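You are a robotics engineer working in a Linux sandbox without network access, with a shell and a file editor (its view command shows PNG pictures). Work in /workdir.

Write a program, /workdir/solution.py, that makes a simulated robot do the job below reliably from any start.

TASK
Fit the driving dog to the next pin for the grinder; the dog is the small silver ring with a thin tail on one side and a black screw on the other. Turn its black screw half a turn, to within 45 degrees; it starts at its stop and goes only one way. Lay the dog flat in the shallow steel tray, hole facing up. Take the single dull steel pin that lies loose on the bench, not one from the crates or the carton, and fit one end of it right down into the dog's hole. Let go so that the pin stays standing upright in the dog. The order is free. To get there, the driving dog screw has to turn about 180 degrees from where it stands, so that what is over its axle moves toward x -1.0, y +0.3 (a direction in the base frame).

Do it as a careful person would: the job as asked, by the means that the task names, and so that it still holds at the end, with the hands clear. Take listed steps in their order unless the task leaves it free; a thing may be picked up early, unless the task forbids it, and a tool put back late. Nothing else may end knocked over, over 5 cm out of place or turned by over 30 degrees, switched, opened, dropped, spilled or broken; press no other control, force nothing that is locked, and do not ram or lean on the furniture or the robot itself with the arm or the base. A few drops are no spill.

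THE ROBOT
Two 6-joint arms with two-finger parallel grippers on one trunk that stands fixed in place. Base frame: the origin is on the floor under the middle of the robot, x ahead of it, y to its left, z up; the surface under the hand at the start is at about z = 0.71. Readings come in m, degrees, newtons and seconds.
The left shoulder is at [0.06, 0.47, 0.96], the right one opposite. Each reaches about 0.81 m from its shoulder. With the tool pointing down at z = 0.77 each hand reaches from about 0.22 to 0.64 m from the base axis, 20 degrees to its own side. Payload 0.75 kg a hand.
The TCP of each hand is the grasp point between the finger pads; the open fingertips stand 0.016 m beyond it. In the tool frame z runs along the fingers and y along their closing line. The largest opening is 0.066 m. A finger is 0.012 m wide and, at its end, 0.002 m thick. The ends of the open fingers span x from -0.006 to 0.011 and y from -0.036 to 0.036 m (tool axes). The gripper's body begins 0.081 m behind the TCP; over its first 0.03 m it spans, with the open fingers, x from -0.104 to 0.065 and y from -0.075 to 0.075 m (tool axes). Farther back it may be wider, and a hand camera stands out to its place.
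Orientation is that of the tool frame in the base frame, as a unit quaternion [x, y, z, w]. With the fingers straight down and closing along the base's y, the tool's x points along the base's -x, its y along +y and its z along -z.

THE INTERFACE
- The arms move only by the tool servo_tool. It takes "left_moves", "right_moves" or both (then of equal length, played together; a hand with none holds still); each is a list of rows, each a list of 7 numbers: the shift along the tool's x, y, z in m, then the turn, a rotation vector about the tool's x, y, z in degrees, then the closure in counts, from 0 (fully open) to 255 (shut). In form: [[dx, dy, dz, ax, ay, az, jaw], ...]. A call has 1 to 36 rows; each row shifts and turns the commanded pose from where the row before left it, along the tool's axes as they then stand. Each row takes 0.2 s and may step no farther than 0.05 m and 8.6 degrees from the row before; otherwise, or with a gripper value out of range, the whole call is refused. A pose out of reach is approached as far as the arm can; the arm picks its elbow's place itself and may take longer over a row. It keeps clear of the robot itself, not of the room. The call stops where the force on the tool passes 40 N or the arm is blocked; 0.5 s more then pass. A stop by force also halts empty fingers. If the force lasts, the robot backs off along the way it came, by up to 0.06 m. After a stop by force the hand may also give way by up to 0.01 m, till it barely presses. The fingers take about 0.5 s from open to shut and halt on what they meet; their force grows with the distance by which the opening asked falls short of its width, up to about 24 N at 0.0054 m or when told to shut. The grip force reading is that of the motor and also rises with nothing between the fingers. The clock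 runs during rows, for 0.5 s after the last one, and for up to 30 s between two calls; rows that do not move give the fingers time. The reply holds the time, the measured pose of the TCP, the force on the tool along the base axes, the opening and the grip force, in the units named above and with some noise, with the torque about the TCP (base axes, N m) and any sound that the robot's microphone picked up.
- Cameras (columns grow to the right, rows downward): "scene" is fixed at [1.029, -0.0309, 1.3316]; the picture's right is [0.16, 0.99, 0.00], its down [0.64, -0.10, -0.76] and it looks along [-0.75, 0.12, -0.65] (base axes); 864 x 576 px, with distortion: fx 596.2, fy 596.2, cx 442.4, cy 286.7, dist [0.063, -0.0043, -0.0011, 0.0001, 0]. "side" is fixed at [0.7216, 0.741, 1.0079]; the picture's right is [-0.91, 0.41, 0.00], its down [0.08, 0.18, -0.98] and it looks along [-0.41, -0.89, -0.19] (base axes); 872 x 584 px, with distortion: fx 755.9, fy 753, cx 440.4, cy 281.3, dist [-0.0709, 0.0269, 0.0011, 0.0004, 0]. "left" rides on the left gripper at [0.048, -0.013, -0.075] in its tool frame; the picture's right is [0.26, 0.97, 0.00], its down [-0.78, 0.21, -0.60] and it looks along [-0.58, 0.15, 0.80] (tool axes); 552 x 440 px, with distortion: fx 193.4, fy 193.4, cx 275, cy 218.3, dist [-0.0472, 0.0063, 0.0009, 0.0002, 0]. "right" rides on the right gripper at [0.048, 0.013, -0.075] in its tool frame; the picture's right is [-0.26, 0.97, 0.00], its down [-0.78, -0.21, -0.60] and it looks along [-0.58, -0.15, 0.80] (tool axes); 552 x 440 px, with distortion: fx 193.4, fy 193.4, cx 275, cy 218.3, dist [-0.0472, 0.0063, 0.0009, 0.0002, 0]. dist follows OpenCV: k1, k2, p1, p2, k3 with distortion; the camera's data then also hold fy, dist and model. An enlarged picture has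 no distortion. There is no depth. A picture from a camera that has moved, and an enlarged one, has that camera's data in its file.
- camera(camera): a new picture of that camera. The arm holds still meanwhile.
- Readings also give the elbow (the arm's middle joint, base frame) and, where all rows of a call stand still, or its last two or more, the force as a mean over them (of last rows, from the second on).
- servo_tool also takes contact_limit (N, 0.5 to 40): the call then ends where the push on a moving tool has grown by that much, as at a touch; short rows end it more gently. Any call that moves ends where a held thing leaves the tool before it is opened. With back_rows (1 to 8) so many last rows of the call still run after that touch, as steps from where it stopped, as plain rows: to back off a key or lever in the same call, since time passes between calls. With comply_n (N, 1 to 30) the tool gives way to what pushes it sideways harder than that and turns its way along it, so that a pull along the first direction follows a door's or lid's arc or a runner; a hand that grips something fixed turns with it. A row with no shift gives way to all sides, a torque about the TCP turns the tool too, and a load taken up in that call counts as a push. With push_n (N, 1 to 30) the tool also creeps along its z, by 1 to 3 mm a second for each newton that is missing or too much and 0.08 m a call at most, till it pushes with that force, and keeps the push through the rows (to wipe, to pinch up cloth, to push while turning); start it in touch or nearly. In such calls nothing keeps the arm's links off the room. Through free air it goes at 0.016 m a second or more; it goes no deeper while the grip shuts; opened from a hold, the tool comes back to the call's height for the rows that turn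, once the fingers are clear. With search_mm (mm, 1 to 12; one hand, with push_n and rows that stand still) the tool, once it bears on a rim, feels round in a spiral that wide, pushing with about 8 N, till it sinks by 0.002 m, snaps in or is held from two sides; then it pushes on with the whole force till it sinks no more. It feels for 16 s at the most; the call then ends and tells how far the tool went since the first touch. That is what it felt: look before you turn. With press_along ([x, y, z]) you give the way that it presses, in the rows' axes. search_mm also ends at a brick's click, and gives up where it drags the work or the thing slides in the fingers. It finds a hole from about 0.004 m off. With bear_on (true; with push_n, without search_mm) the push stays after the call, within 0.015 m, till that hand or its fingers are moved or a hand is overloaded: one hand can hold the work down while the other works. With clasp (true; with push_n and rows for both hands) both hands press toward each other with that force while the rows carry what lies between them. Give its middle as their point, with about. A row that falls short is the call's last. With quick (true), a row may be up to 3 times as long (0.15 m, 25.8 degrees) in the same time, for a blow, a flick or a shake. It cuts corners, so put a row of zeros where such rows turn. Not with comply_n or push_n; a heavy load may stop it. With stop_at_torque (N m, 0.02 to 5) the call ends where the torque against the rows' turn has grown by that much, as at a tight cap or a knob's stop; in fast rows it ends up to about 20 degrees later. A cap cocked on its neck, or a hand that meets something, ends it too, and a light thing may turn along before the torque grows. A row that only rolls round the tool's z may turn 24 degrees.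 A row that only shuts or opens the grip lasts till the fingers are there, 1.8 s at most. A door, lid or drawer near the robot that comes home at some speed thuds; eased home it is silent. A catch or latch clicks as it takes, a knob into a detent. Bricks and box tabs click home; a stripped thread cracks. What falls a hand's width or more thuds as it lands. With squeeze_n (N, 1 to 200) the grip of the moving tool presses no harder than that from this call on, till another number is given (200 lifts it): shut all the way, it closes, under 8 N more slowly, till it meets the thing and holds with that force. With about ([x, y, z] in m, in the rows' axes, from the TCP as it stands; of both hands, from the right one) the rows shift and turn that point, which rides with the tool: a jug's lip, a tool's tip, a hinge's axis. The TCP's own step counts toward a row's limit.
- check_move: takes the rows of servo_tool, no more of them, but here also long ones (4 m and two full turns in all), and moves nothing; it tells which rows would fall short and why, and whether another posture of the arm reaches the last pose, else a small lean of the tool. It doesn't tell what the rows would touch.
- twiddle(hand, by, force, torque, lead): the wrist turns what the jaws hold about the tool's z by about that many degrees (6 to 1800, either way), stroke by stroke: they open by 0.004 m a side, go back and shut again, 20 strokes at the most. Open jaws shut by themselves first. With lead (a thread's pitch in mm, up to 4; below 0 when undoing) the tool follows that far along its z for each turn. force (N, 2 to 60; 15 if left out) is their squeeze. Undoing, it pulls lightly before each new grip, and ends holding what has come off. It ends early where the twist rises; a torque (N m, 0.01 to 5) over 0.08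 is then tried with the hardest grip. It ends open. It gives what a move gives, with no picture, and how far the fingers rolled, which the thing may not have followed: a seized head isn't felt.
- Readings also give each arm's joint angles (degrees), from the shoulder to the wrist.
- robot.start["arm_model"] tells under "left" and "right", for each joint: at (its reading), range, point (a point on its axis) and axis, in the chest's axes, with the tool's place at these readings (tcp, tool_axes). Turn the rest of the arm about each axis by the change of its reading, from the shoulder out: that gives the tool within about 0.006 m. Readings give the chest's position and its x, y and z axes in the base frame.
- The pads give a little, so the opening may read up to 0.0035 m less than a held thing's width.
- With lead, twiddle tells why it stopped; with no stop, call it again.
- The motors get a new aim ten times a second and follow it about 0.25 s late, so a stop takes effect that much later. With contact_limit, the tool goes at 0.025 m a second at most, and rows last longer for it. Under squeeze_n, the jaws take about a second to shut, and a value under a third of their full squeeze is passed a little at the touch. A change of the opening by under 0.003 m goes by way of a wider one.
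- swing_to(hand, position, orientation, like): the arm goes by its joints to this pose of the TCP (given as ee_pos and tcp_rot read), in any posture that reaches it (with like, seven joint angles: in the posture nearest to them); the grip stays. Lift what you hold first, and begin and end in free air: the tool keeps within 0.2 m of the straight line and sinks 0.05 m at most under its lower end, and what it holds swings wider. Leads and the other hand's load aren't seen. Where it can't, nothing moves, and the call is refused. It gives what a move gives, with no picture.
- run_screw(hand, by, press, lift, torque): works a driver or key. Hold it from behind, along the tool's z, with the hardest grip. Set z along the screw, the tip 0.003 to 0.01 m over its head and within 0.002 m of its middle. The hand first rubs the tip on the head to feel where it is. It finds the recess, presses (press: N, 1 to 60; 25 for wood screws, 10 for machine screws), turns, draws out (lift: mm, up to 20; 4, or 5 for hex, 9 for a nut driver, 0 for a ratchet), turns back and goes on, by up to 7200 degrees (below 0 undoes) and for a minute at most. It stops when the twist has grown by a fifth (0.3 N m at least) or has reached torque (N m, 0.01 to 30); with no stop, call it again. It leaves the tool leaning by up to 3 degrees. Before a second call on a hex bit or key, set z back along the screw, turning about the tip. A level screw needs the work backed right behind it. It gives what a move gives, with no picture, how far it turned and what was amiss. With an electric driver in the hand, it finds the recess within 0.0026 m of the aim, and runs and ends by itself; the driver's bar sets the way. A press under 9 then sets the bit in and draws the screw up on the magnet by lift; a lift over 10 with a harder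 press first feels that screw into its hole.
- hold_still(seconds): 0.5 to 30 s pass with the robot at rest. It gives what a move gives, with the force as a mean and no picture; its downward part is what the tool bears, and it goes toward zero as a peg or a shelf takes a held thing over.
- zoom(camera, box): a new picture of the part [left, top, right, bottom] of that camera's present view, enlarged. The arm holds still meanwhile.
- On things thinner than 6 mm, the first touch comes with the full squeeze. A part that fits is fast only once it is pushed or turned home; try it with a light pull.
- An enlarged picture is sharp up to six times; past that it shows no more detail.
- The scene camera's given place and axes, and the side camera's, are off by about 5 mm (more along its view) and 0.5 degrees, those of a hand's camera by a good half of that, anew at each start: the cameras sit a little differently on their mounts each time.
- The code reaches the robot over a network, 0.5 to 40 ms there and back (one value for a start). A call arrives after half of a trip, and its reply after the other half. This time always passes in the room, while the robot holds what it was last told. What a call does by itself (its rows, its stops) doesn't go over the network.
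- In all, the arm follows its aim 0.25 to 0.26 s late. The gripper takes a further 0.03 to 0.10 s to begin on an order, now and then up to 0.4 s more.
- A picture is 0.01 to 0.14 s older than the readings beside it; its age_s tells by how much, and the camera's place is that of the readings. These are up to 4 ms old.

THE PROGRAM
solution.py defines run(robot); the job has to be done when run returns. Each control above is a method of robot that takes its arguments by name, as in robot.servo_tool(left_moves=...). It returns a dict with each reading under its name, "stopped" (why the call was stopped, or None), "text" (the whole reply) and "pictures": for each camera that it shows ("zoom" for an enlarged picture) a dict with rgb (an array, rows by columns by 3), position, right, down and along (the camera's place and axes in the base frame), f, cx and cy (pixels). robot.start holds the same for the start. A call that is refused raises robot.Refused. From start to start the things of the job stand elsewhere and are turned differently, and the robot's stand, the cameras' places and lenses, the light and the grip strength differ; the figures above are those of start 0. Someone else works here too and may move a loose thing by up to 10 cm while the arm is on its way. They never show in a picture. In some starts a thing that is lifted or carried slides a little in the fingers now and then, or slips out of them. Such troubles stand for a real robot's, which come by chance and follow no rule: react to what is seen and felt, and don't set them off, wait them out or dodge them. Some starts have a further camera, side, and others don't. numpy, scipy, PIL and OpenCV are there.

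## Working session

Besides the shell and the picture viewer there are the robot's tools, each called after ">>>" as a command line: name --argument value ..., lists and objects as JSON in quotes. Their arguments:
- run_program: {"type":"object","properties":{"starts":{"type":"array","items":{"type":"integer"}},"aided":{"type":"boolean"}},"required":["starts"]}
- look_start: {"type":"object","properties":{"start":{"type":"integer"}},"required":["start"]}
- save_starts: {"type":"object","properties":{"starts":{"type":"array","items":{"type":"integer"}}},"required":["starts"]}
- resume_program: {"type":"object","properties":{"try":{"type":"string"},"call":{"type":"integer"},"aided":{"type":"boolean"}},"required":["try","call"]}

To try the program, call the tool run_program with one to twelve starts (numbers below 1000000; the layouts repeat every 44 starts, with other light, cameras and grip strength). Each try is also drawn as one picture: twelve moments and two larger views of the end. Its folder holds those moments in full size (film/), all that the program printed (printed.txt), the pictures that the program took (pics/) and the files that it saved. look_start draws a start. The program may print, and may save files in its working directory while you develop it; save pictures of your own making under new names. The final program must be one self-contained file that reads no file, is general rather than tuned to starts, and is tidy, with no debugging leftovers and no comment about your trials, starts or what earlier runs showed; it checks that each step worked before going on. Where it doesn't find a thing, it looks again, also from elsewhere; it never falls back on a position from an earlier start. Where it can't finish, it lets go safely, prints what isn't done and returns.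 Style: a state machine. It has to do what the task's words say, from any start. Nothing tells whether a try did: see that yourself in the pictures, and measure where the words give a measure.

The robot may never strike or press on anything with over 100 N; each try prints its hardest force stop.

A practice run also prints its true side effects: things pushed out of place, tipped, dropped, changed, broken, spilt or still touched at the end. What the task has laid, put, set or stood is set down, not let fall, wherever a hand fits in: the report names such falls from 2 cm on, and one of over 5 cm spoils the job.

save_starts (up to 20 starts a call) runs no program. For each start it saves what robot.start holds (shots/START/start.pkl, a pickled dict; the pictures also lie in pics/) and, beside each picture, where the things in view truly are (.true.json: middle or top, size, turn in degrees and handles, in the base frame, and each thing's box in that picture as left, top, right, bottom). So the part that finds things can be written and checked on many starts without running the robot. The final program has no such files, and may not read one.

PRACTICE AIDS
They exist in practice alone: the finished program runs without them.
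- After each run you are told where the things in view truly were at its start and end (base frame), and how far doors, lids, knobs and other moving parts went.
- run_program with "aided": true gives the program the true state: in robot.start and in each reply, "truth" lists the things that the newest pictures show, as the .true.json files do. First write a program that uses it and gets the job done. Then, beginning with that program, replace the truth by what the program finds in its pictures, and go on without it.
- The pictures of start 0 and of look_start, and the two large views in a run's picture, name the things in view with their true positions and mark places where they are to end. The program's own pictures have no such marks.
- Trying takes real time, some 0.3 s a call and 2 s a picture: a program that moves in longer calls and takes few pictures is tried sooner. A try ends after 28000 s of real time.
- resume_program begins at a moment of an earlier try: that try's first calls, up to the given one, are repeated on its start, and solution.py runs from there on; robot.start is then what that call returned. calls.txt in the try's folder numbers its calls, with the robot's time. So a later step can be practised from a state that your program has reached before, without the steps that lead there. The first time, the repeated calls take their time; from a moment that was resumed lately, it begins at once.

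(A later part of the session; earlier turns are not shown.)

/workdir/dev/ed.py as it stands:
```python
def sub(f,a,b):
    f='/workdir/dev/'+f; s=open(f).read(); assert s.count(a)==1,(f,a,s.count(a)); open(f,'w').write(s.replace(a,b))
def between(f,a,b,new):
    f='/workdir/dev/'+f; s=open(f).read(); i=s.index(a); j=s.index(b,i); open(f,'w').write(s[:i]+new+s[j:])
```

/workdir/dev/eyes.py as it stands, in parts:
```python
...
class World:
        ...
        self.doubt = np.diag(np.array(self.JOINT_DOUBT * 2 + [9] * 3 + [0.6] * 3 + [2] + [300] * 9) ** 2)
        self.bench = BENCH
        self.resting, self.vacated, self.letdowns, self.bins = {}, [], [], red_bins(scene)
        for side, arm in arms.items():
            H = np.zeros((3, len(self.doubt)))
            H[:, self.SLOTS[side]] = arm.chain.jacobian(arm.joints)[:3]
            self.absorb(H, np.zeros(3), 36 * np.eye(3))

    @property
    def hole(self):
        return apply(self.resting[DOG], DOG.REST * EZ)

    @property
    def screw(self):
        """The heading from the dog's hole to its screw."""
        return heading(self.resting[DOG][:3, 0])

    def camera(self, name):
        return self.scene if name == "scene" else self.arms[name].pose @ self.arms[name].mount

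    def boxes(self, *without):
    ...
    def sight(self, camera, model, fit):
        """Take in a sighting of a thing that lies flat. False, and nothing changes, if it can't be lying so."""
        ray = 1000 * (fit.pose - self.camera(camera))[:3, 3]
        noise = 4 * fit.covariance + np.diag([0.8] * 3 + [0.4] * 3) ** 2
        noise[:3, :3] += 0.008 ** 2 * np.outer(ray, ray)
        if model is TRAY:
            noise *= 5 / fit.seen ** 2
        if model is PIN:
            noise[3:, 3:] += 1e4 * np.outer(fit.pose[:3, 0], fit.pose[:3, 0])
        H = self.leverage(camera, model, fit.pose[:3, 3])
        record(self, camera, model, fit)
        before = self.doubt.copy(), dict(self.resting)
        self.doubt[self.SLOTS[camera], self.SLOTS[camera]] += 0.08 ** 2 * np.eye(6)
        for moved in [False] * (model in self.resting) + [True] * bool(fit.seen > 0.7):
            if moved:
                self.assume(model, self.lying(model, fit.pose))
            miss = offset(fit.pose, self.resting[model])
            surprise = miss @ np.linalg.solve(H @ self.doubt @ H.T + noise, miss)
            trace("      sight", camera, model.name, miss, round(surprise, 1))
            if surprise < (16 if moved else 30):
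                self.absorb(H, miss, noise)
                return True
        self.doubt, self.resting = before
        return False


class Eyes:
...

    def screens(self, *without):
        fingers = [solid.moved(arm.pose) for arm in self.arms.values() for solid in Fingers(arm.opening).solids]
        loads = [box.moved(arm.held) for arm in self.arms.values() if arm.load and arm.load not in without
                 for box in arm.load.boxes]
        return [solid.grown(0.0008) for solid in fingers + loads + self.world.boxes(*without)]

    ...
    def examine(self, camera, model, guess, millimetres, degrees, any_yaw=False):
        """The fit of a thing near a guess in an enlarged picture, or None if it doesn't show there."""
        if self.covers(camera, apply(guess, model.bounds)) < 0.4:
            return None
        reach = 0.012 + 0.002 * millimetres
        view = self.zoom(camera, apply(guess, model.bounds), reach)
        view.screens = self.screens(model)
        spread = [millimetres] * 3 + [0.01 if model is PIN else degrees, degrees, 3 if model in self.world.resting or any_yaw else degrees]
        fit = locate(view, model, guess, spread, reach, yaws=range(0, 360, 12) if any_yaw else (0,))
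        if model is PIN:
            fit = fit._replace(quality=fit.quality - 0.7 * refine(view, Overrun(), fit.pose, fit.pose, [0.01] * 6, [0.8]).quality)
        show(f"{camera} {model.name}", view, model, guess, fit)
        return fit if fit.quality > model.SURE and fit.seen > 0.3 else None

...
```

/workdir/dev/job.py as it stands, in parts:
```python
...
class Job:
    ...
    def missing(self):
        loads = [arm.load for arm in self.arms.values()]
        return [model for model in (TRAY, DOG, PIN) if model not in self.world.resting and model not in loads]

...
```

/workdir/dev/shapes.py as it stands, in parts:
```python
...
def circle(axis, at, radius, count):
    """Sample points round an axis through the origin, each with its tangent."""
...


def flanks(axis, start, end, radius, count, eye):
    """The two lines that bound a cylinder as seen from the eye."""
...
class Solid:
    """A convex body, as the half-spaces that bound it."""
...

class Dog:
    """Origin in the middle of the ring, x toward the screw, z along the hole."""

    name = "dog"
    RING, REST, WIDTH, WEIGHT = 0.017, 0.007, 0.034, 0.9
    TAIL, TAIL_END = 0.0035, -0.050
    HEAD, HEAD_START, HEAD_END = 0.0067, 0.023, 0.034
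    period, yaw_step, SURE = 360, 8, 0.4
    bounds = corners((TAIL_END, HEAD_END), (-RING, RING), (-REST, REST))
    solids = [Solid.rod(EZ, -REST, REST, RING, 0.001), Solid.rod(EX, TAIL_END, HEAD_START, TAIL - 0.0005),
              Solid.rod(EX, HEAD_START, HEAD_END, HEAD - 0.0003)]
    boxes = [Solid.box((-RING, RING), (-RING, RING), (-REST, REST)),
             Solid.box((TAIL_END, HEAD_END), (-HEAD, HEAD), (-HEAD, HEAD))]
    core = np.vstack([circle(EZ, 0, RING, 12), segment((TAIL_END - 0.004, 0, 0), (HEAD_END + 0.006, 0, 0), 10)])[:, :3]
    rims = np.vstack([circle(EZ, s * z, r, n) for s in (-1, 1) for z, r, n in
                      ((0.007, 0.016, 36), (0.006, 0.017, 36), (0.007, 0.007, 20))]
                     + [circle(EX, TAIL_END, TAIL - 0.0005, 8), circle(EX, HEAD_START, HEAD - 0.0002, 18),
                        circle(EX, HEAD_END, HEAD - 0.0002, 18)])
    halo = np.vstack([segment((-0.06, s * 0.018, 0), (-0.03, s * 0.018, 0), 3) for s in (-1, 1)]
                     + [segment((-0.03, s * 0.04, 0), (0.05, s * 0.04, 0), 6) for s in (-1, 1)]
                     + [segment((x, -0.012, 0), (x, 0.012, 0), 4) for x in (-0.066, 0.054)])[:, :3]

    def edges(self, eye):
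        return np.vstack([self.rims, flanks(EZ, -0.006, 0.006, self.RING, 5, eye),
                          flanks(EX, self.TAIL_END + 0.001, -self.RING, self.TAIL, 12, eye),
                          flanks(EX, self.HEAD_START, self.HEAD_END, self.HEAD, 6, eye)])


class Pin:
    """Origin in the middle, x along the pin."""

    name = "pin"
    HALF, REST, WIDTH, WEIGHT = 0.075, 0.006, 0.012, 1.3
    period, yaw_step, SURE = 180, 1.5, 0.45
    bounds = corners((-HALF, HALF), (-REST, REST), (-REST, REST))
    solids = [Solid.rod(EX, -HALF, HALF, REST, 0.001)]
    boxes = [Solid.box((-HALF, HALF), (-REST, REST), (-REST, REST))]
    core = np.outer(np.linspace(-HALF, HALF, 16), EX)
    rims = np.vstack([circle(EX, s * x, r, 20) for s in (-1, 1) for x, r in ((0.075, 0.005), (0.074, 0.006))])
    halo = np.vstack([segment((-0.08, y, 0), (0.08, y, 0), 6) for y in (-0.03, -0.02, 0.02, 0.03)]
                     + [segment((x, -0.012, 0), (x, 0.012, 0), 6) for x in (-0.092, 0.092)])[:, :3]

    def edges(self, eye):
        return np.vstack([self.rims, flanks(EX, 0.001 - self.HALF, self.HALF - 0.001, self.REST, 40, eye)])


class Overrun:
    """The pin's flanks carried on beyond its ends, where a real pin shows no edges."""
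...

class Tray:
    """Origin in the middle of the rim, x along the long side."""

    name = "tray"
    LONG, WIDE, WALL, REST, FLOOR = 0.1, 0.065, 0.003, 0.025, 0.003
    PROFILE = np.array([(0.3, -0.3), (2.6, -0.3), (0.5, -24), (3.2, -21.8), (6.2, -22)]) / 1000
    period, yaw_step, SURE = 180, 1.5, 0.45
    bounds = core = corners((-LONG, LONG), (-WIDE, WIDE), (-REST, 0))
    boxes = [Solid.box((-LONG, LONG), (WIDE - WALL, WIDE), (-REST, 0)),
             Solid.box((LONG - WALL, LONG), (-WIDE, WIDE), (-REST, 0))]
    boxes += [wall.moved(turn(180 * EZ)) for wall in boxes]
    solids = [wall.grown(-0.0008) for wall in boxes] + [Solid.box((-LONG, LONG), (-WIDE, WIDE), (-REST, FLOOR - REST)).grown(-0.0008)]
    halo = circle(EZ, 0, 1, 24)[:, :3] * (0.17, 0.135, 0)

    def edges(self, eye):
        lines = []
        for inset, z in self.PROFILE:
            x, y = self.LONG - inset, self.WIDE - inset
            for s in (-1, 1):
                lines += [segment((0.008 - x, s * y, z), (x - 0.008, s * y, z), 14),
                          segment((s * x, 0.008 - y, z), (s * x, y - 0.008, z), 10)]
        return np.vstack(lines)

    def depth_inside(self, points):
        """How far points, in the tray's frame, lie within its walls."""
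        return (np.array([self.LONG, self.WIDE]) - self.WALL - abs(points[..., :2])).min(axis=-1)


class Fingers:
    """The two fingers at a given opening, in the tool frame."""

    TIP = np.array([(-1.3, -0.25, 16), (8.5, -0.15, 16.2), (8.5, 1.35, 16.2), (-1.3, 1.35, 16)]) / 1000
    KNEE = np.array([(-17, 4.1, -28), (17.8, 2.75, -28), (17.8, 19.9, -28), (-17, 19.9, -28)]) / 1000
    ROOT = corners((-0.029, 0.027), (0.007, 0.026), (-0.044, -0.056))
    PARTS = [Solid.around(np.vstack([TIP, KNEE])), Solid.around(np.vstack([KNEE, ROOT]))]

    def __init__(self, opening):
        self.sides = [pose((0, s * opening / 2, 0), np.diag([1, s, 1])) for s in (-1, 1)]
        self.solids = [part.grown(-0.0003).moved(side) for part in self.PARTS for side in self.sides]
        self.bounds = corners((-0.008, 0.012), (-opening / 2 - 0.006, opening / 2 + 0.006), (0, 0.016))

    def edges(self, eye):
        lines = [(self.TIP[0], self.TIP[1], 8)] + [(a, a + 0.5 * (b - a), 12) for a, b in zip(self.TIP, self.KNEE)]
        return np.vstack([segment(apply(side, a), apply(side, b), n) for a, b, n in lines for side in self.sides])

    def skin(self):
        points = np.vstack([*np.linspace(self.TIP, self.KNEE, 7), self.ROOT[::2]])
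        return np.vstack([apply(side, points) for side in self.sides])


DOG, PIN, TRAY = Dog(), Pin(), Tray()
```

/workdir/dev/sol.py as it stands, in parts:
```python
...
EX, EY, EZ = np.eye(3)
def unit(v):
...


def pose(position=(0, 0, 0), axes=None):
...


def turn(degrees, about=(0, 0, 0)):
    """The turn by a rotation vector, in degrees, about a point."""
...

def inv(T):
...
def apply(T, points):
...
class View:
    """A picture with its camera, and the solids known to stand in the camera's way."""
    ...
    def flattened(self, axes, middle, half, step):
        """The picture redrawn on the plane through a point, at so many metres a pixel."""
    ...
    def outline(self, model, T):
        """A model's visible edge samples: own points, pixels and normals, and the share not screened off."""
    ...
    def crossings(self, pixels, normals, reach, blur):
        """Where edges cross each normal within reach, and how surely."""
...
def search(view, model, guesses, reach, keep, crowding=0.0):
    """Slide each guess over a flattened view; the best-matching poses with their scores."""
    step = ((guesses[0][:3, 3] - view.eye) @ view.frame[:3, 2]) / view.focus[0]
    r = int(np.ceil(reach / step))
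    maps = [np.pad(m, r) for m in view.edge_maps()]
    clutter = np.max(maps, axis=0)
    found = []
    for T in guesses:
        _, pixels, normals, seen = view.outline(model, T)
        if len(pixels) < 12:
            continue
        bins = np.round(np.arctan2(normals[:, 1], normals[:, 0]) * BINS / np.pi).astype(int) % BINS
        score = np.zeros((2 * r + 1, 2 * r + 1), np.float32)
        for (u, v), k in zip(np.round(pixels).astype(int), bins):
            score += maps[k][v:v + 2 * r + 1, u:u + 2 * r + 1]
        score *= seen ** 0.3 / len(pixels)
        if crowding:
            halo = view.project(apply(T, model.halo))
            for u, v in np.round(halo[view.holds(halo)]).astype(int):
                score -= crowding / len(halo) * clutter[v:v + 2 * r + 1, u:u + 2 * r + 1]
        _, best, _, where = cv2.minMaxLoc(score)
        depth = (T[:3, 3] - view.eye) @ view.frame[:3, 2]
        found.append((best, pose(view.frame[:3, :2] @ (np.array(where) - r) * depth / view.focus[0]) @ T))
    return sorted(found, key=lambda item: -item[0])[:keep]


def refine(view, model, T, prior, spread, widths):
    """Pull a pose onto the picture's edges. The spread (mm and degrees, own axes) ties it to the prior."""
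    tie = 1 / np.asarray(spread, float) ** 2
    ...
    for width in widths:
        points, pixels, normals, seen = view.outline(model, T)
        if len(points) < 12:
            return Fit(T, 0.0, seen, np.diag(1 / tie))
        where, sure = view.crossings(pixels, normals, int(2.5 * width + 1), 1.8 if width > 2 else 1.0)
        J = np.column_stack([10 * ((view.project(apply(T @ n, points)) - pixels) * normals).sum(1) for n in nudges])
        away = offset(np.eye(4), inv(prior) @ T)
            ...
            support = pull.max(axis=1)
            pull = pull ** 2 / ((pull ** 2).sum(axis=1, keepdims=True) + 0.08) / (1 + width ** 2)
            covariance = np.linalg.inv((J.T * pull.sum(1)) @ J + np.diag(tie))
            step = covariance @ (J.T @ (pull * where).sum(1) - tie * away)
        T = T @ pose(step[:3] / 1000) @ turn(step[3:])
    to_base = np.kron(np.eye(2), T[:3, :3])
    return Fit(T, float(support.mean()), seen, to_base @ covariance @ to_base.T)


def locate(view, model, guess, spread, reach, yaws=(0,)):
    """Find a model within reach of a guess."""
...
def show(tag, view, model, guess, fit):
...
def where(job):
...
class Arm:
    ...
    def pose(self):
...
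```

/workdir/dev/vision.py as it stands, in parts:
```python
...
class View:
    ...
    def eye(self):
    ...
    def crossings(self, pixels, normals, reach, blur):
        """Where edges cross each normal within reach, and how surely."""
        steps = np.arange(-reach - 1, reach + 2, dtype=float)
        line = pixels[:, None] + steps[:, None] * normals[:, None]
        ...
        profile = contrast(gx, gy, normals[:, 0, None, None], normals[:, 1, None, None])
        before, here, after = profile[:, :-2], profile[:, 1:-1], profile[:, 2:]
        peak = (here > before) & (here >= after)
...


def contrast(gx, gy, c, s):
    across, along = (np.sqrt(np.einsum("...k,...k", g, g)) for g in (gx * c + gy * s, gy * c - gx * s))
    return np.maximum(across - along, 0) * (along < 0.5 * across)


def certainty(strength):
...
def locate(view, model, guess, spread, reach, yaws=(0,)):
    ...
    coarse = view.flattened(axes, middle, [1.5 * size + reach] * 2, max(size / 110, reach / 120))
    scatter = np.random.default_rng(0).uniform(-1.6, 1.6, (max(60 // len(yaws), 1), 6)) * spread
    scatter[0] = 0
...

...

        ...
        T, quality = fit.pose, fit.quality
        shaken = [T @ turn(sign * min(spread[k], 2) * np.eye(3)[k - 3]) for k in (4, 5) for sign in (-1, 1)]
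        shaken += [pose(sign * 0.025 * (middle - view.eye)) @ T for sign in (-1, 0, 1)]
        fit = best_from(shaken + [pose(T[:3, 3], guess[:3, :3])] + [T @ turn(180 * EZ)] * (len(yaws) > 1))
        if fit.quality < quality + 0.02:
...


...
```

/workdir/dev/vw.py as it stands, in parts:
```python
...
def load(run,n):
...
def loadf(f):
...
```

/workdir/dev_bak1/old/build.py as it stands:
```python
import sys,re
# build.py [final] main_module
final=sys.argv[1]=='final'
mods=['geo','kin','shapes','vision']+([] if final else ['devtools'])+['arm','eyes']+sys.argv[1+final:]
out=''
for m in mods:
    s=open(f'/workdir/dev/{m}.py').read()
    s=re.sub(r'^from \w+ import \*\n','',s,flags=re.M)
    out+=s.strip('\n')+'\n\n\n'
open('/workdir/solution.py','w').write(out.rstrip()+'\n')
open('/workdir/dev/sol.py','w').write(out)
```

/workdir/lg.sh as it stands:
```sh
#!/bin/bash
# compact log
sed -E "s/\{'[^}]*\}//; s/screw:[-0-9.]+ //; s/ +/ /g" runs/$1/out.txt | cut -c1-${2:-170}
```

```bash
cd /workdir; for r in 045_start12 045_start15 045_start24; do echo "## $r"; ./lg.sh $r 130 | grep -B3 "SETBACK.*pin" | grep -v "^--\|travel" | head -24 | sed -E 's/dog:.*pin:/pin:/'; done
```

```text
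## 045_start12
 pick right pin True 12.2 [ 58.95 47.42 74.54 0.86 91.16 -28.27] [-0.5 0.24 -0.83] [31.67 -1.8 11.17]
 [41] right pin q=0.37 seen=1.00 off [ -1.2 1.4 -20.3 -0. 0. -0.4]
SETBACK REACH the pin doesn't show where it was
 pick right pin True 10.1 [ 56.77 42.94 83.65 -0.17 86.55 -29.84] [-0.5 0.24 -0.83] [-1.33 -1.8 11.17]
 [58] right pin q=0.41 seen=1.00 off [ -5.7 3.9 -16.1 0.3 -0. -0.2]
SETBACK REACH the pin doesn't show where it was
 [79] right pin q=0.60 seen=1.00 off [ 8.7 7.2 -1.6 -0.2 0. 0.2]
 sight right pin [-8.65 -7.2 1.63 0.17 -0. -0.21] 2.8
SETBACK REACH no hand can take the pin where it lies
 [124] right pin q=0.63 seen=0.80 off [ 2.8 -6.2 15. 0. -0. 0. ]
 sight right pin [ -2.84 6.25 -15.01 -0.01 0. -0.04] 32.2
 sight right pin [ 0. 0. -15.01 -0.01 0. -0. ] 28.8
SETBACK GRIP the pin doesn't show where it was
== REACH c=313 t=630 [0.0661, 0.0661] pin:[0.238, -0.189, 0.716],y-97.0,t0,0.71
 [149] right pin q=-0.03 seen=1.00 off [-29.1 -13.8 -12.5 -0. -0. -0.2]
SETBACK REACH the pin doesn't show where it was
== REACH c=329 t=645 [0.0661, 0.0661] pin:[0.238, -0.189, 0.716],y-97.0,t0,0.71
 [160] right pin q=0.37 seen=1.00 off [ 14. -15.1 9.8 -0.1 -0. -0. ]
SETBACK REACH the pin doesn't show where it was
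 [185] right pin q=0.62 seen=1.00 off [ 3.1 -2.8 -1.8 0.1 0. -0.4]
 sight right pin [-3.15 2.79 1.84 -0.1 -0. 0.43] 3.3
SETBACK REACH no hand can take the pin where it lies
 [229] right pin q=0.45 seen=1.00 off [-13.7 -1.6 11.8 1.4 0. 0.7]
 candidate pin 0.3 [ 214. -319. 716.] 90.0
## 045_start15
== REACH c=98 t=196 [0.066, 0.0658] pin:[0.357, -0.254, 0.716],y29.0,t0,0.71
 [31] right pin q=0.22 seen=1.00 off [ 4.5 -23.1 6.4 -0. 0. -0.3]
SETBACK REACH the pin doesn't show where it was
## 045_start24
 pick right pin True 5.8 [ 42.55 42.46 83.41 -18.3 78.99 -28.36] [-0.5 0. -0.87] [-1.33 0. 9.71]
 [24] right pin q=0.45 seen=1.00 off [ 0.5 7.9 -19. 0. -0. 2.4]
SETBACK REACH the pin doesn't show where it was
 [45] right pin q=0.62 seen=1.00 off [ 27.8 -24.1 -34.7 -0.4 -0. 3.1]
 sight right pin [-27.77 24.09 34.68 0.35 0. -3.05] 58.6
 sight right pin [ 0. 0. 34.68 0.35 0.01 0. ] 38.9
SETBACK REACH the pin doesn't show where it was
```

```bash
cd /workdir; python3 mont.py pics/a.png 3 530 runs/045_start12/v/{041,058,124}*.jpg runs/045_start15/v/031*.jpg runs/045_start24/v/{024,045}*.jpg
```

```text
(no output)
```

View /workdir/pics/a.png

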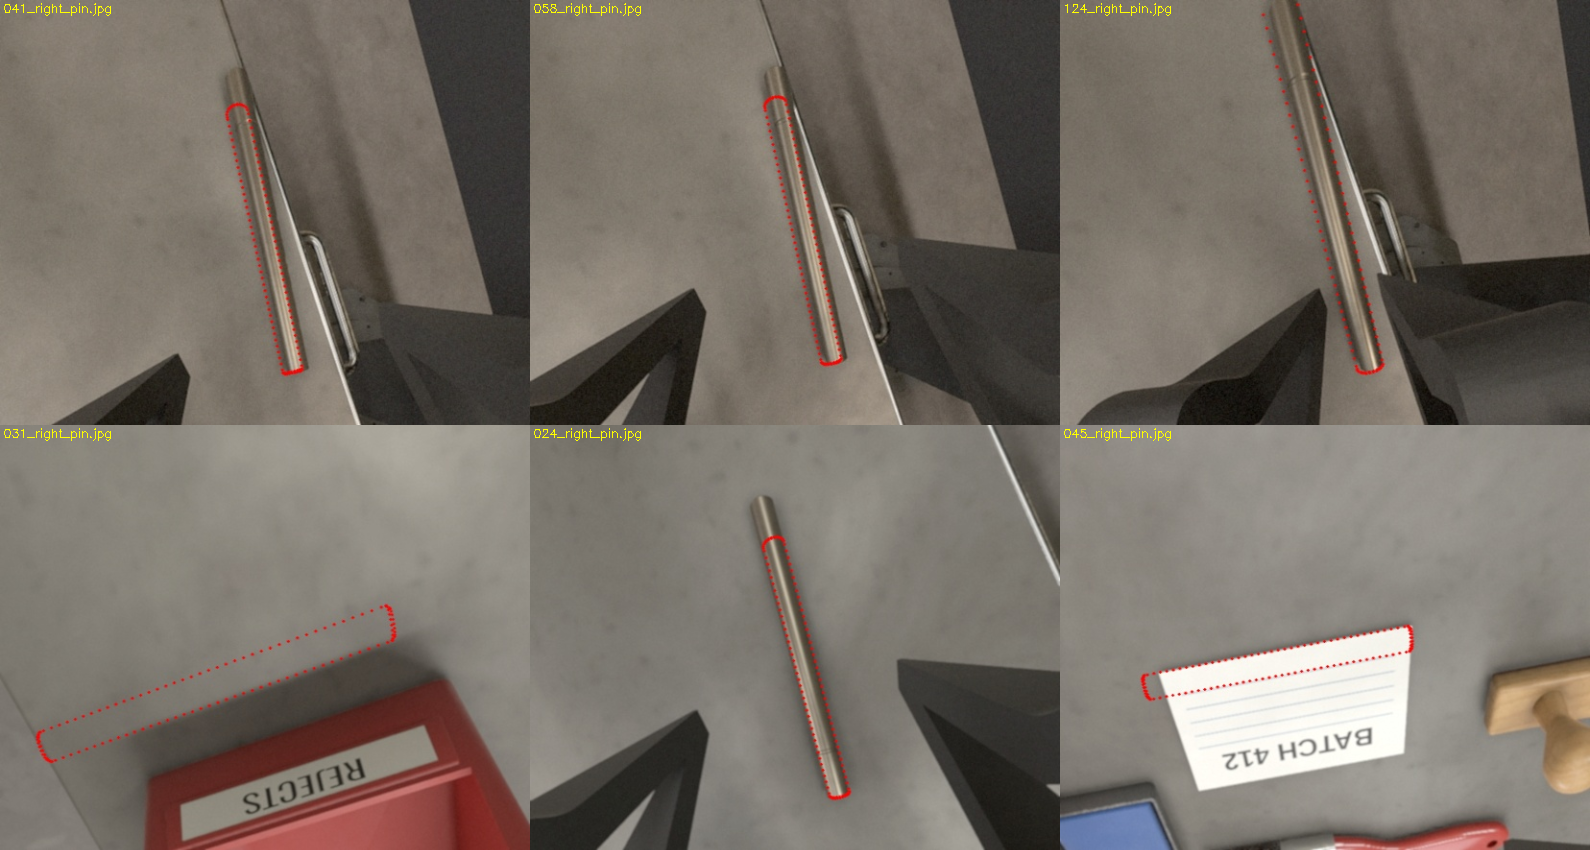

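```bash
cd /workdir/dev; cat > ds.py <<'E'
import re,glob,pickle,numpy as np
def items(kind='pin',runs='0[3-9][0-9]'):
    out=[]
    for f in sorted(glob.glob(f'/workdir/runs/{runs}_*/out.txt')):
        run=f.split('/')[-2]; st=None; tr=None; k=0
        for l in open(f):
            if l.startswith('=='):
                st=l.split()[1]; k=0
                m=re.search(kind+r':\[([^\]]*)\],y([-\d.]+),t(\d+)',l)
                if m: tr=(np.array(eval(m[1])),float(m[2]),int(m[3]))
            m=re.match(r'\s+\[(\d+)\] (\w+) '+kind+' q=([-\d.]+)',l)
            if m and tr and (st in('SURVEY','REACH') or st=='GRIP' and k==0):
                k+=1
                p=glob.glob(f'/workdir/runs/{run}/v/{int(m[1]):03d}_*.pkl')
                if not p: continue
                d=pickle.load(open(p[0],'rb')); g=d['guess']
                dist=np.linalg.norm(g[:3,3]-tr[0])
                out.append(dict(run=run,n=int(m[1]),cam=m[2],q=float(m[3]),state=st,path=p[0],dist=dist,truth=tr))
    return out
E
cat > t24.py <<'E'
from vw import *
import ds
I=ds.items(); print(len(I), sum(i['dist']<0.035 for i in I))
def parts(v,T):
    pts,px,nr,seen=v.outline(PIN,T)
    if len(pts)<12: return np.zeros(6)
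    w,s=v.crossings(px,nr,3,1.0); sup=(s*np.exp(-.5*(w/.8)**2)).max(1)
    end=abs(pts[:,0])>0.0739
    side=np.sign(pts@np.cross(EX,apply(inv(T),v.eye)))
    m=lambda k: sup[k].mean() if k.sum()>3 else np.nan
    r=sorted([m(~end&(side==s)) for s in(-1,1)])+sorted([m(end&(pts[:,0]*s>0)) for s in(-1,1)])
    pts,px,nr,seen=v.outline(Overrun(),T)
    if len(pts)<4: return np.array(r+[np.nan]*2)
    w,s=v.crossings(px,nr,3,1.0); sup=(s*np.exp(-.5*(w/.8)**2)).max(1)
    return np.array(r+sorted([m(pts[:,0]*s>0) for s in(-1,1)]))
T_,F_=[],[]
for i in I:
    v,g,f=loadf(i['path'])
    if i['dist']<0.035: T_.append((i,parts(v,f.pose),f))
    elif i['q']>0.4 and f.seen>0.7: F_.append((i,parts(v,f.pose),f))
for name,L in (('true',T_),('false',F_)):
    A=np.array([p for _,p,_ in L]); print(name,len(L)); print(np.nanpercentile(A,[0,5,25,50,75,95,100],axis=0))
E
python3 t24.py
```

```text
567 131
true 131
[[0.   0.2  0.   0.18 0.   0.01]
 [0.06 0.69 0.16 0.25 0.   0.02]
 [0.62 0.9  0.24 0.36 0.01 0.04]
 [0.81 0.94 0.51 0.68 0.03 0.05]
 [0.89 0.96 0.59 0.76 0.04 0.1 ]
 [0.96 0.99 0.71 0.85 0.07 0.82]
 [0.99 1.   0.78 0.94 0.27 0.95]]
false 62
[[0.02 0.63 0.01 0.09 0.01 0.01]
 [0.31 0.75 0.02 0.14 0.01 0.01]
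 [0.61 0.8  0.05 0.23 0.02 0.03]
 [0.71 0.85 0.09 0.3  0.03 0.06]
 [0.76 0.89 0.15 0.47 0.05 0.16]
 [0.87 0.98 0.27 0.65 0.22 0.32]
 [0.93 0.99 0.41 0.92 0.32 0.5 ]]/workdir/dev/ds.py:11: SyntaxWarning: invalid escape sequence '\d'
  m=re.match(r'\s+\[(\d+)\] (\w+) '+kind+' q=([-\d.]+)',l)
```

```bash
cd /workdir/dev; cp -r /workdir/dev /workdir/dev_bak2; cp sol.py sol_old.py; python3 - <<'E'
from ed import *
sub('shapes.py','''class Dog:
''','''class Shape:
    """A thing known by its edges."""

    def weights(self, points):
        """What an edge counts at each sample; it is negative where there should be none."""
        return np.ones(len(points))

    def merit(self, points, support):
        return support.mean()


class Dog(Shape):
''')
sub('shapes.py','class Pin:','class Pin(Shape):')
sub('shapes.py','class Tray:','class Tray(Shape):')
sub('shapes.py','class Fingers:','class Fingers(Shape):')
between('shapes.py','''        return np.vstack([self.rims, flanks(EX, 0.001 - self.HALF''','class Tray(','''        parts = ((0, 0.064, 14), (0.064, 0.074, 6), (0.079, 0.092, 6))
        return np.vstack([self.rims] + [flanks(EX, s * a, s * b, self.REST, n, eye) for a, b, n in parts for s in (-1, 1)])

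    def weights(self, points):
        return np.where(abs(points[:, 0]) < self.HALF + 0.001, 1, -2)

    def merit(self, points, support):
        """Its own stripes and any long edge match the flanks, so the poorer end counts as much as all the rest."""
        real = self.weights(points) > 0
        whole = support[real].sum() / max(real.sum(), 20)
        ends = [support[near & real].mean() - support[near & ~real].sum() / 12
                for near in (points[:, 0] < -0.064, points[:, 0] > 0.064) if (near & real).sum() > 10]
        return (whole + min(ends, default=whole)) / 2


''')
sub('vision.py','''        _, pixels, normals, seen = view.outline(model, T)
        if len(pixels) < 12:
            continue
''','''        points, pixels, normals, seen = view.outline(model, T)
        weights = model.weights(points).astype(np.float32)
        if (weights > 0).sum() < 12:
            continue
''')
sub('vision.py','''        for (u, v), k in zip(np.round(pixels).astype(int), bins):
            score += maps[k][v:v + 2 * r + 1, u:u + 2 * r + 1]
        score *= seen ** 0.3 / len(pixels)
''','''        for (u, v), k, weight in zip(np.round(pixels).astype(int), bins, weights):
            score += weight * maps[k][v:v + 2 * r + 1, u:u + 2 * r + 1]
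        score *= seen ** 0.3 / (weights > 0).sum()
''')
sub('vision.py','''(1 + width ** 2)
''','''(1 + width ** 2)
            pull[model.weights(points) < 0] = 0
''')
sub('vision.py','float(support.mean())','float(model.merit(points, support))')
between('eyes.py','''        if model is PIN:
            fit = fit._replace''','''        show(f"{camera}''','')
E
python3 build.py
cat > t25.py <<'E'
import sys,importlib,pickle,ds,numpy as np,cv2
from multiprocessing import Pool
S=importlib.import_module(sys.argv[1]); cv2.setNumThreads(1)
def one(i):
    d=pickle.load(open(i['path'],'rb'))
    v=S.View(cv2.imdecode(d['png'],1).astype(np.float32),d['frame'],d['focus'],d['centre'],d['lens'],[S.Solid(p) for p in d['screens']])
    mm,dg={'SURVEY':(14,.8) if i['cam']=='scene' else (10,2.5),'REACH':(7,1.2),'GRIP':(4.5,.8)}[i['state']]
    f=S.locate(v,S.PIN,d['guess'],[mm]*3+[.01,dg,3 if i['state']!='SURVEY' else dg],.012+.002*mm)
    return dict(i,new=f.quality,seen=f.seen,pose=f.pose,old=d['fit'][0],oseen=d['fit'][2])
I=[i for i in ds.items() if i['dist']<0.035 or i['q']>0.33]
with Pool(2) as p: R=p.map(one,I)
pickle.dump(R,open('r25.pkl','wb'))
E
cat > t26.py <<'E'
import pickle,numpy as np
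np.set_printoptions(precision=2,suppress=True,linewidth=200)
R=pickle.load(open('r25.pkl','rb'))
T=[r for r in R if r['dist']<0.035];F=[r for r in R if r['dist']>=0.035 and np.linalg.norm(r['pose'][:3,3]-r['truth'][0])>.03 and r['seen']>.7]
for n,L in(('true',T),('false',F)):
    print(n,len(L),'old',np.percentile([r['q'] for r in L],[0,5,10,25,50,75,90,95,100]),'new',np.percentile([r['new'] for r in L],[0,5,10,25,50,75,90,95,100]))
e=lambda r,k:1000*(r[k][:3,3]-r['truth'][0])
print('err',*[np.percentile([np.linalg.norm(e(r,k)) for r in T],[50,75,90,95,100]) for k in('old','pose')])
for r in sorted(T,key=lambda r:r['new'])[:8]+sorted(T,key=lambda r:-abs(e(r,'pose')[2]))[:6]+sorted(F,key=lambda r:-r['new'])[:6]: print(r['run'],r['n'],r['cam'],r['state'],r['q'],round(r['new'],2),round(r['seen'],2),e(r,'pose').round())
E
time OMP_NUM_THREADS=1 python3 t25.py sol 2>&1 | tail -3; python3 t26.py
```

```text
/workdir/dev/ds.py:11: SyntaxWarning: invalid escape sequence '\d'
  m=re.match(r'\s+\[(\d+)\] (\w+) '+kind+' q=([-\d.]+)',l)
true 131 old [0.08 0.34 0.41 0.55 0.65 0.77 0.84 0.85 0.91] new [0.24 0.38 0.4  0.47 0.58 0.71 0.78 0.82 0.89]
false 82 old [0.34 0.35 0.36 0.39 0.46 0.55 0.61 0.62 0.66] new [0.09 0.2  0.22 0.26 0.3  0.34 0.42 0.46 0.49]
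err [ 7.2  11.35 18.02 21.14 46.96] [ 5.31  7.88 12.2  17.47 26.  ]
038_start12 91 right SURVEY 0.08 0.24 0.55 [-21.  12.   1.]
045_start15 5 scene SURVEY 0.28 0.25 1.0 [-13.  13. -18.]
038_start12 93 right SURVEY 0.23 0.33 0.61 [ -2. -13.   6.]
038_start12 154 left SURVEY 0.29 0.34 0.57 [-12.   2.  -0.]
045_start24 25 scene SURVEY 0.45 0.36 1.0 [ 0. -3.  5.]
045_start12 244 scene SURVEY 0.57 0.37 1.0 [-1. -2. -5.]
045_start12 200 left SURVEY 0.3 0.38 0.57 [-17.   5.  -2.]
038_start12 50 scene SURVEY 0.42 0.38 1.0 [-4. -1. -5.]
045_start15 5 scene SURVEY 0.28 0.25 1.0 [-13.  13. -18.]
045_start24 5 scene SURVEY 0.55 0.43 1.0 [-10.   6. -18.]
045_start12 177 left SURVEY 0.61 0.57 1.0 [  3. -14. -14.]
045_start12 115 left SURVEY 0.59 0.57 0.94 [  4. -13. -12.]
045_start24 54 scene SURVEY 0.33 0.42 1.0 [-13.   3. -11.]
045_start12 239 right SURVEY 0.71 0.57 1.0 [-0. -3. -8.]
045_start12 272 right SURVEY 0.66 0.49 0.75 [240.  83.  21.]
045_start12 278 left SURVEY 0.48 0.48 0.71 [451. -17.  23.]
045_start12 212 right SURVEY 0.62 0.47 0.82 [240.  85.  16.]
045_start24 58 left SURVEY 0.61 0.47 0.91 [323. 295.  31.]
045_start12 319 right SURVEY 0.62 0.46 0.77 [ 281. -255.   -4.]
045_start12 262 left SURVEY 0.36 0.44 0.92 [467. 329.  28.]
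real	2m6.535s
user	4m1.186s
sys	0m5.075s
```

```bash
cd /workdir/dev; sed -i "s/+' q=(/+r' q=(/" ds.py; cat > t27.py <<'E'
from vw import *
R=pickle.load(open('r25.pkl','rb'))
def strip(r):
    v,g,f=loadf(r['path']); T=r['pose']; z=unit(np.cross(T[:3,0],np.cross(T[:3,3]-v.eye,T[:3,0])))
    fl=v.flattened(np.column_stack([T[:3,0],np.cross(z,T[:3,0]),z]),T[:3,3],(0.1,0.016),0.00025)
    im=(255*np.clip(fl.image[...,::-1]/255,0,1)**.7).astype(np.uint8).copy()
    for p in fl.outline(PIN,T)[1]: cv2.circle(im,tuple(int(x) for x in np.round(p*16)),8,(0,0,255),-1,cv2.LINE_AA,4)
    cv2.putText(im,f"{r['run']} {r['n']} {r['cam']} {r['new']:.2f} {1000*np.linalg.norm(T[:3,3]-v.eye)/v.focus[0]:.2f}mm/px",(3,14),0,.45,(0,255,255),1); return im
T=[r for r in R if r['dist']<0.035 and r['seen']>.7];F=[r for r in R if r['dist']>=0.035 and np.linalg.norm(r['pose'][:3,3]-r['truth'][0])>.03 and r['seen']>.7]
ims=[strip(r) for r in sorted(T,key=lambda r:r['new'])[:20:2]+sorted(F,key=lambda r:-r['new'])[:6]]
cv2.imwrite('/workdir/pics/a.png',np.vstack([np.hstack(ims[i:i+2]) for i in range(0,len(ims),2)]))
E
python3 t27.py
```

```text
(no output)
```

View /workdir/pics/a.png

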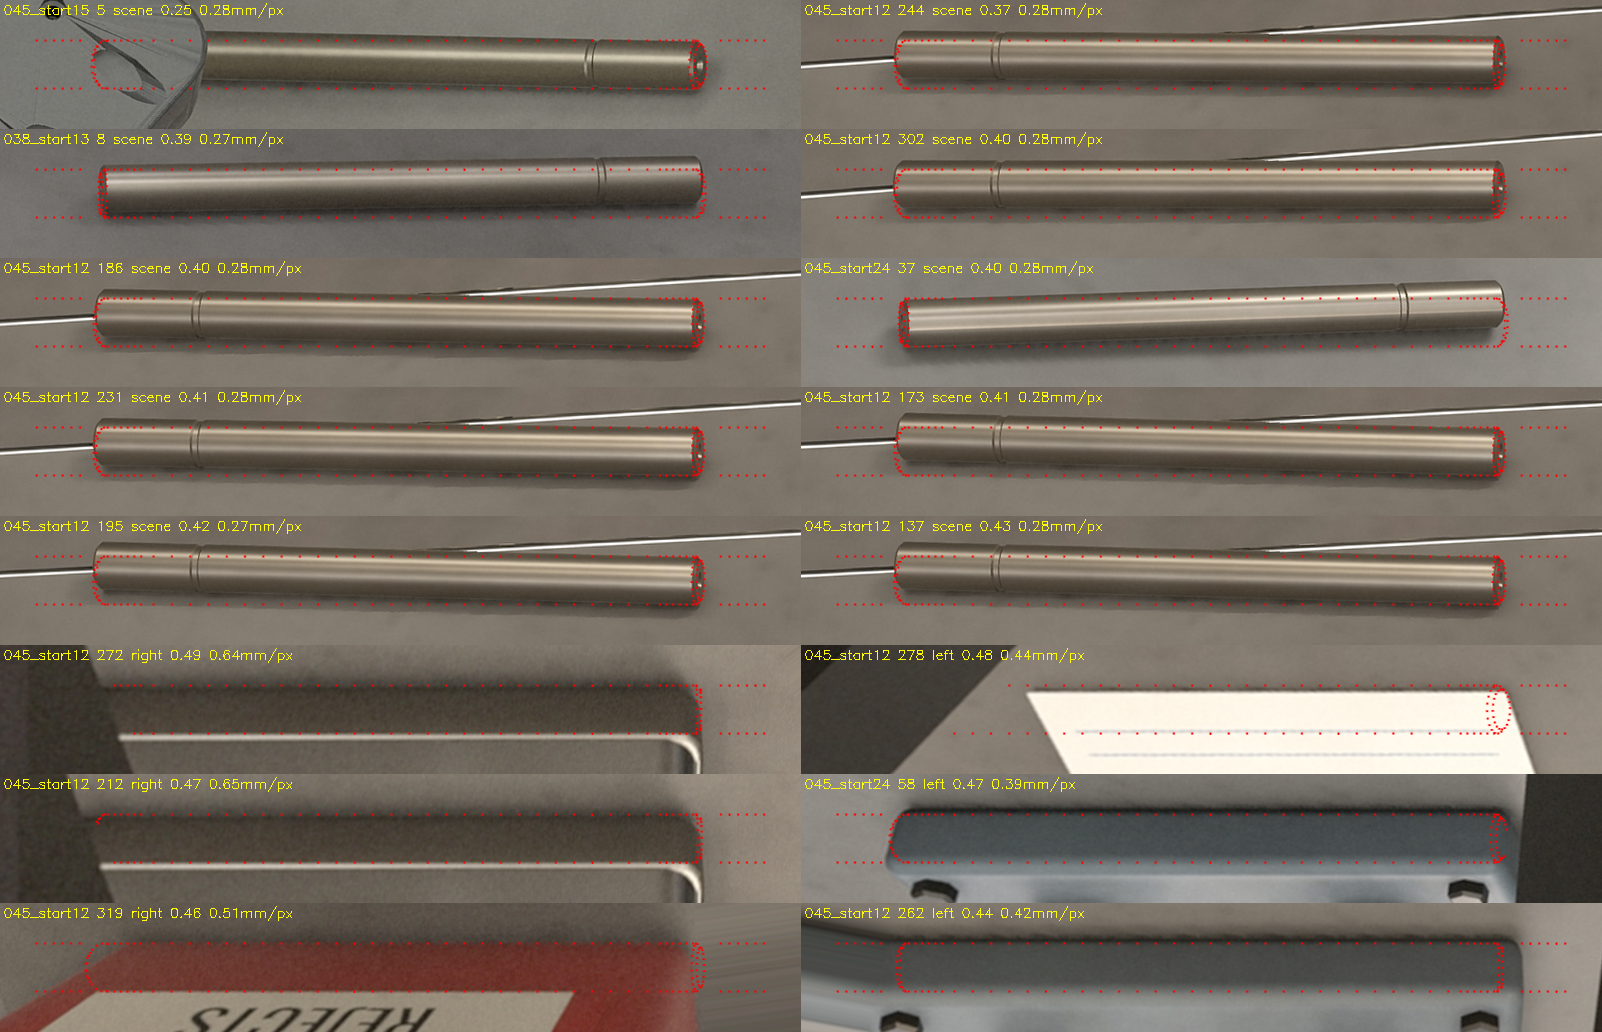

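```bash
cd /workdir/dev; python3 - <<'E'
from ed import *
sub('vision.py','(max(60 // len(yaws), 1), 6)','(180 // len(yaws), 6)')
sub('vision.py','''        shaken = [T @ turn(sign * min(spread[k], 2) * np.eye(3)[k - 3]) for k in (4, 5) for sign in (-1, 1)]
''','''        shaken = [T @ turn(sign * min(spread[k], 2) * np.eye(3)[k - 3]) for k in (4, 5) for sign in (-1, 1)]
        shaken += [turn(degrees * ray, apply(T, end * EX)) @ T for degrees in (-0.8, 0.8) for end in (-size, size)]
''')
sub('eyes.py','degrees, 3 if model in self.world.resting or any_yaw else degrees]','degrees, 3 if model not in self.loads else degrees]')
sub('eyes.py','''    def screens(self''','''    @property
    def loads(self):
        return [arm.load for arm in self.arms.values()]

    def screens(self''')
sub('job.py','''        loads = [arm.load for arm in self.arms.values()]
        return [model for model in (TRAY, DOG, PIN) if model not in self.world.resting and model not in loads]''','''        return [model for model in (TRAY, DOG, PIN) if model not in [*self.world.resting, *self.eyes.loads]]''')
E
sed -i "s/3 if i\['state'\]!='SURVEY' else dg/3/" t25.py; python3 build.py; time OMP_NUM_THREADS=1 python3 t25.py sol 2>&1 | tail -3; python3 t26.py; python3 t27.py
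```

```text
true 131 old [0.08 0.34 0.41 0.55 0.65 0.77 0.84 0.85 0.91] new [0.24 0.41 0.45 0.5  0.59 0.71 0.78 0.82 0.89]
false 82 old [0.34 0.35 0.36 0.4  0.47 0.55 0.61 0.62 0.84] new [0.09 0.21 0.23 0.27 0.3  0.35 0.39 0.44 0.49]
err [ 7.2  11.35 18.02 21.14 46.96] [ 5.34  7.99 10.2  15.5  48.7 ]
038_start12 91 right SURVEY 0.08 0.24 0.73 [-5. 45. 17.]
045_start15 5 scene SURVEY 0.28 0.26 1.0 [-10.  10. -16.]
045_start12 58 right REACH 0.41 0.31 1.0 [ 3. -2. -1.]
045_start24 25 scene SURVEY 0.45 0.36 1.0 [ 2. -4.  6.]
038_start12 115 left SURVEY 0.34 0.37 0.59 [-21.   6.  -3.]
045_start12 200 left SURVEY 0.3 0.38 0.57 [-16.   7.   0.]
038_start13 8 scene SURVEY 0.64 0.4 1.0 [ -3. -10.  -0.]
045_start24 5 scene SURVEY 0.55 0.42 1.0 [ 2. -1.  1.]
038_start12 91 right SURVEY 0.08 0.24 0.73 [-5. 45. 17.]
045_start15 5 scene SURVEY 0.28 0.26 1.0 [-10.  10. -16.]
045_start12 177 left SURVEY 0.61 0.57 1.0 [  3. -14. -14.]
045_start12 115 left SURVEY 0.59 0.56 0.94 [  4. -13. -12.]
036_start0 5 scene SURVEY 0.58 0.55 1.0 [-14.  -4.  -9.]
045_start12 239 right SURVEY 0.71 0.57 1.0 [-0. -3. -8.]
045_start24 58 left SURVEY 0.61 0.49 0.83 [322. 297.  32.]
045_start12 272 right SURVEY 0.66 0.49 0.75 [240.  83.  21.]
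045_start12 278 left SURVEY 0.48 0.48 0.71 [451. -17.  23.]
045_start12 212 right SURVEY 0.62 0.47 0.82 [240.  85.  16.]
038_start6 6 scene SURVEY 0.42 0.44 0.81 [162. 187.   3.]
045_start12 262 left SURVEY 0.36 0.44 0.92 [466. 329.  28.]
real	3m19.431s
user	6m23.650s
sys	0m3.662s
```

View /workdir/pics/a.png

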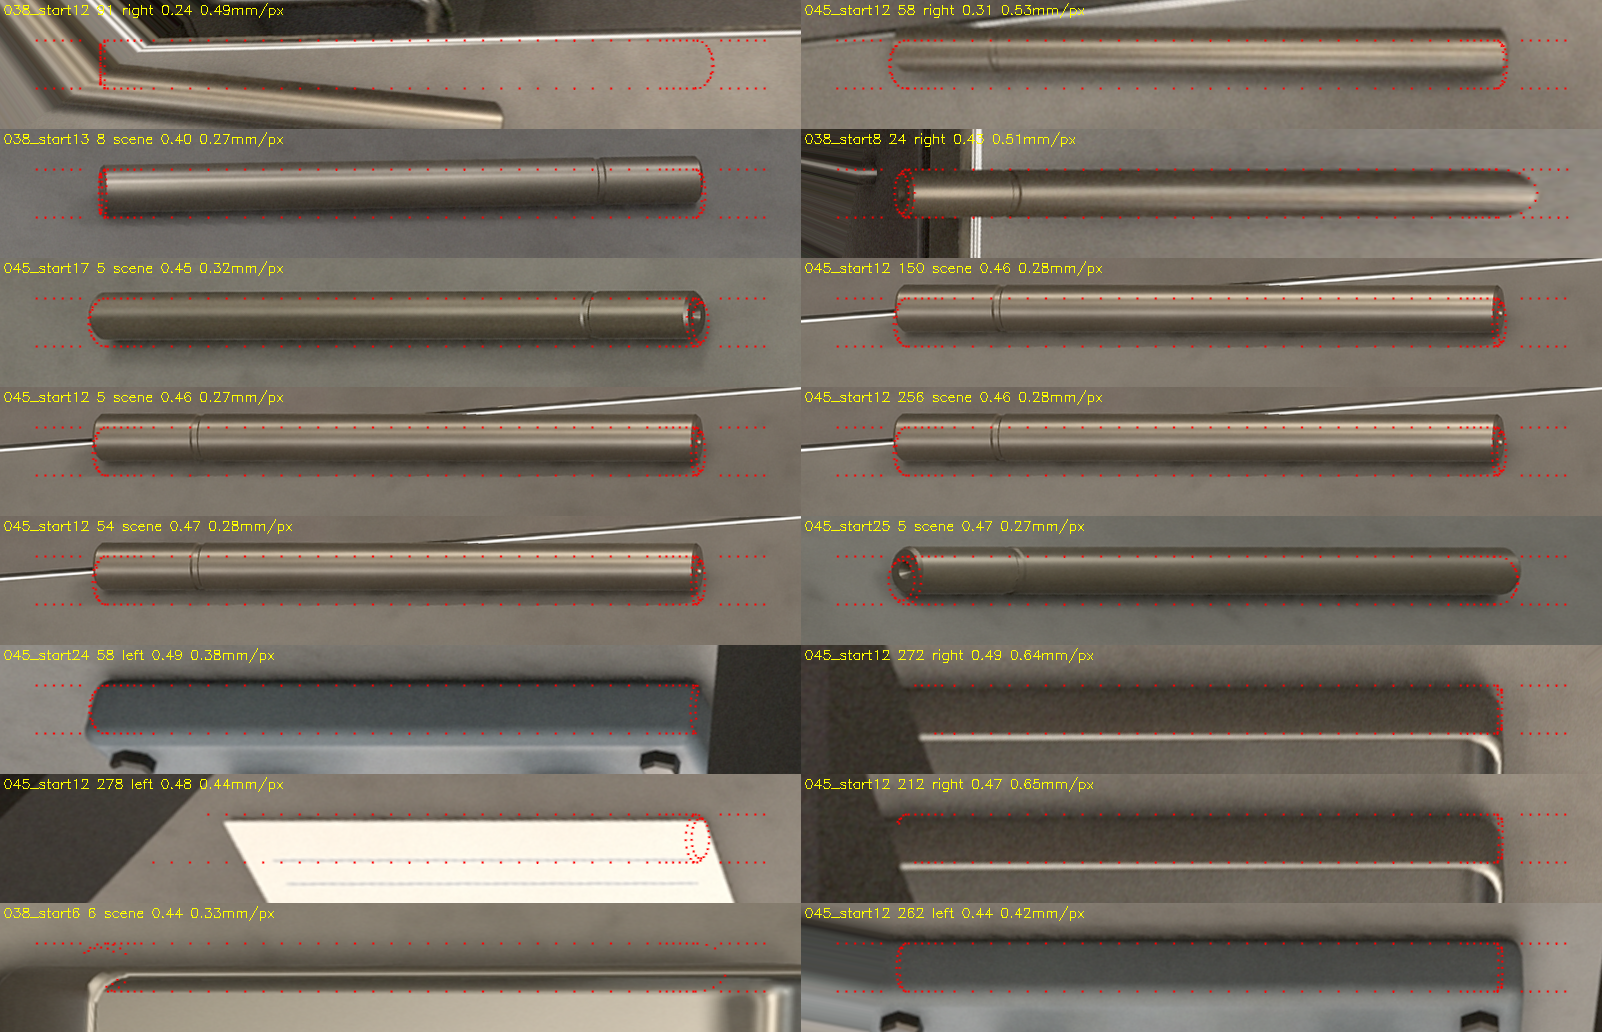

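```bash
cd /workdir/dev; python3 - <<'E'
from ed import *
sub('vision.py','steps = np.arange(-reach - 1, reach + 2, dtype=float)','steps = np.arange(-reach - 2, reach + 3, dtype=float)')
sub('vision.py','"""Where edges cross each normal within reach, and how surely."""','"""Where edges cross each normal within reach, and how surely; soft ones, like shadows, count little."""')
between('vision.py','        before, here, after = profile','\n\n\ndef contrast','''        early, before, here, after, late = (profile[:, k:k + 2 * reach + 1] for k in range(5))
        peak = (here > before) & (here >= after)
        where = steps[2:-2] + peak * 0.5 * (after - before) / np.maximum(2 * here - before - after, 1e-6)
        return where, peak * certainty(2.5 * (here - np.minimum(early, late)))''')
between('vision.py','        shaken += [turn(degrees * ray','        shaken += [pose(sign','''        shaken += [turn(degrees * ray, apply(T, end * EX)) @ T for degrees in (-1, 1) for end in (-size, size)]
        shaken += [pose(aside * unit(np.cross(ray, T[:3, 0]))) @ T for aside in (-0.002, 0.002)]
''')
E
python3 build.py; time OMP_NUM_THREADS=1 python3 t25.py sol 2>&1 | tail -3; python3 t26.py; python3 t27.py
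```

```text
true 131 old [0.08 0.34 0.41 0.55 0.65 0.77 0.84 0.85 0.91] new [0.25 0.42 0.46 0.54 0.6  0.72 0.78 0.81 0.89]
false 83 old [0.34 0.35 0.36 0.4  0.48 0.55 0.61 0.62 0.66] new [0.11 0.21 0.25 0.28 0.32 0.35 0.4  0.45 0.49]
err [ 7.2  11.35 18.02 21.14 46.96] [ 4.98  8.13 11.44 13.7  48.21]
038_start12 91 right SURVEY 0.08 0.25 0.75 [-5. 45. 18.]
045_start15 5 scene SURVEY 0.28 0.28 1.0 [-3.  6. -7.]
038_start12 115 left SURVEY 0.34 0.37 0.59 [-21.   6.  -3.]
038_start12 154 left SURVEY 0.29 0.37 0.54 [-6.  6.  4.]
045_start12 200 left SURVEY 0.3 0.39 0.57 [-17.   7.   0.]
045_start24 5 scene SURVEY 0.55 0.4 1.0 [ 2. -1.  1.]
045_start24 54 scene SURVEY 0.33 0.41 1.0 [-3.  0. -2.]
045_start24 37 scene SURVEY 0.41 0.43 1.0 [ 2. -3.  4.]
038_start12 91 right SURVEY 0.08 0.25 0.75 [-5. 45. 18.]
045_start12 177 left SURVEY 0.61 0.58 1.0 [  3. -15. -14.]
045_start12 115 left SURVEY 0.59 0.55 0.94 [  4. -13. -12.]
036_start0 5 scene SURVEY 0.58 0.57 1.0 [-12.  -4.  -8.]
045_start12 239 right SURVEY 0.71 0.59 1.0 [-0. -3. -8.]
038_start6 24 right REACH 0.77 0.72 1.0 [ 4.  6. -7.]
045_start12 272 right SURVEY 0.66 0.49 0.75 [240.  83.  21.]
045_start12 278 left SURVEY 0.48 0.47 0.71 [450. -17.  23.]
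045_start24 58 left SURVEY 0.61 0.46 0.9 [323. 295.  31.]
045_start15 6 scene SURVEY 0.51 0.46 1.0 [ 116. -232.   -1.]
045_start12 241 right SURVEY 0.57 0.45 0.81 [-20. 273. -19.]
045_start12 75 left SURVEY 0.58 0.44 0.92 [221. 163.  73.]
real	3m38.350s
user	6m58.189s
sys	0m4.348s
```

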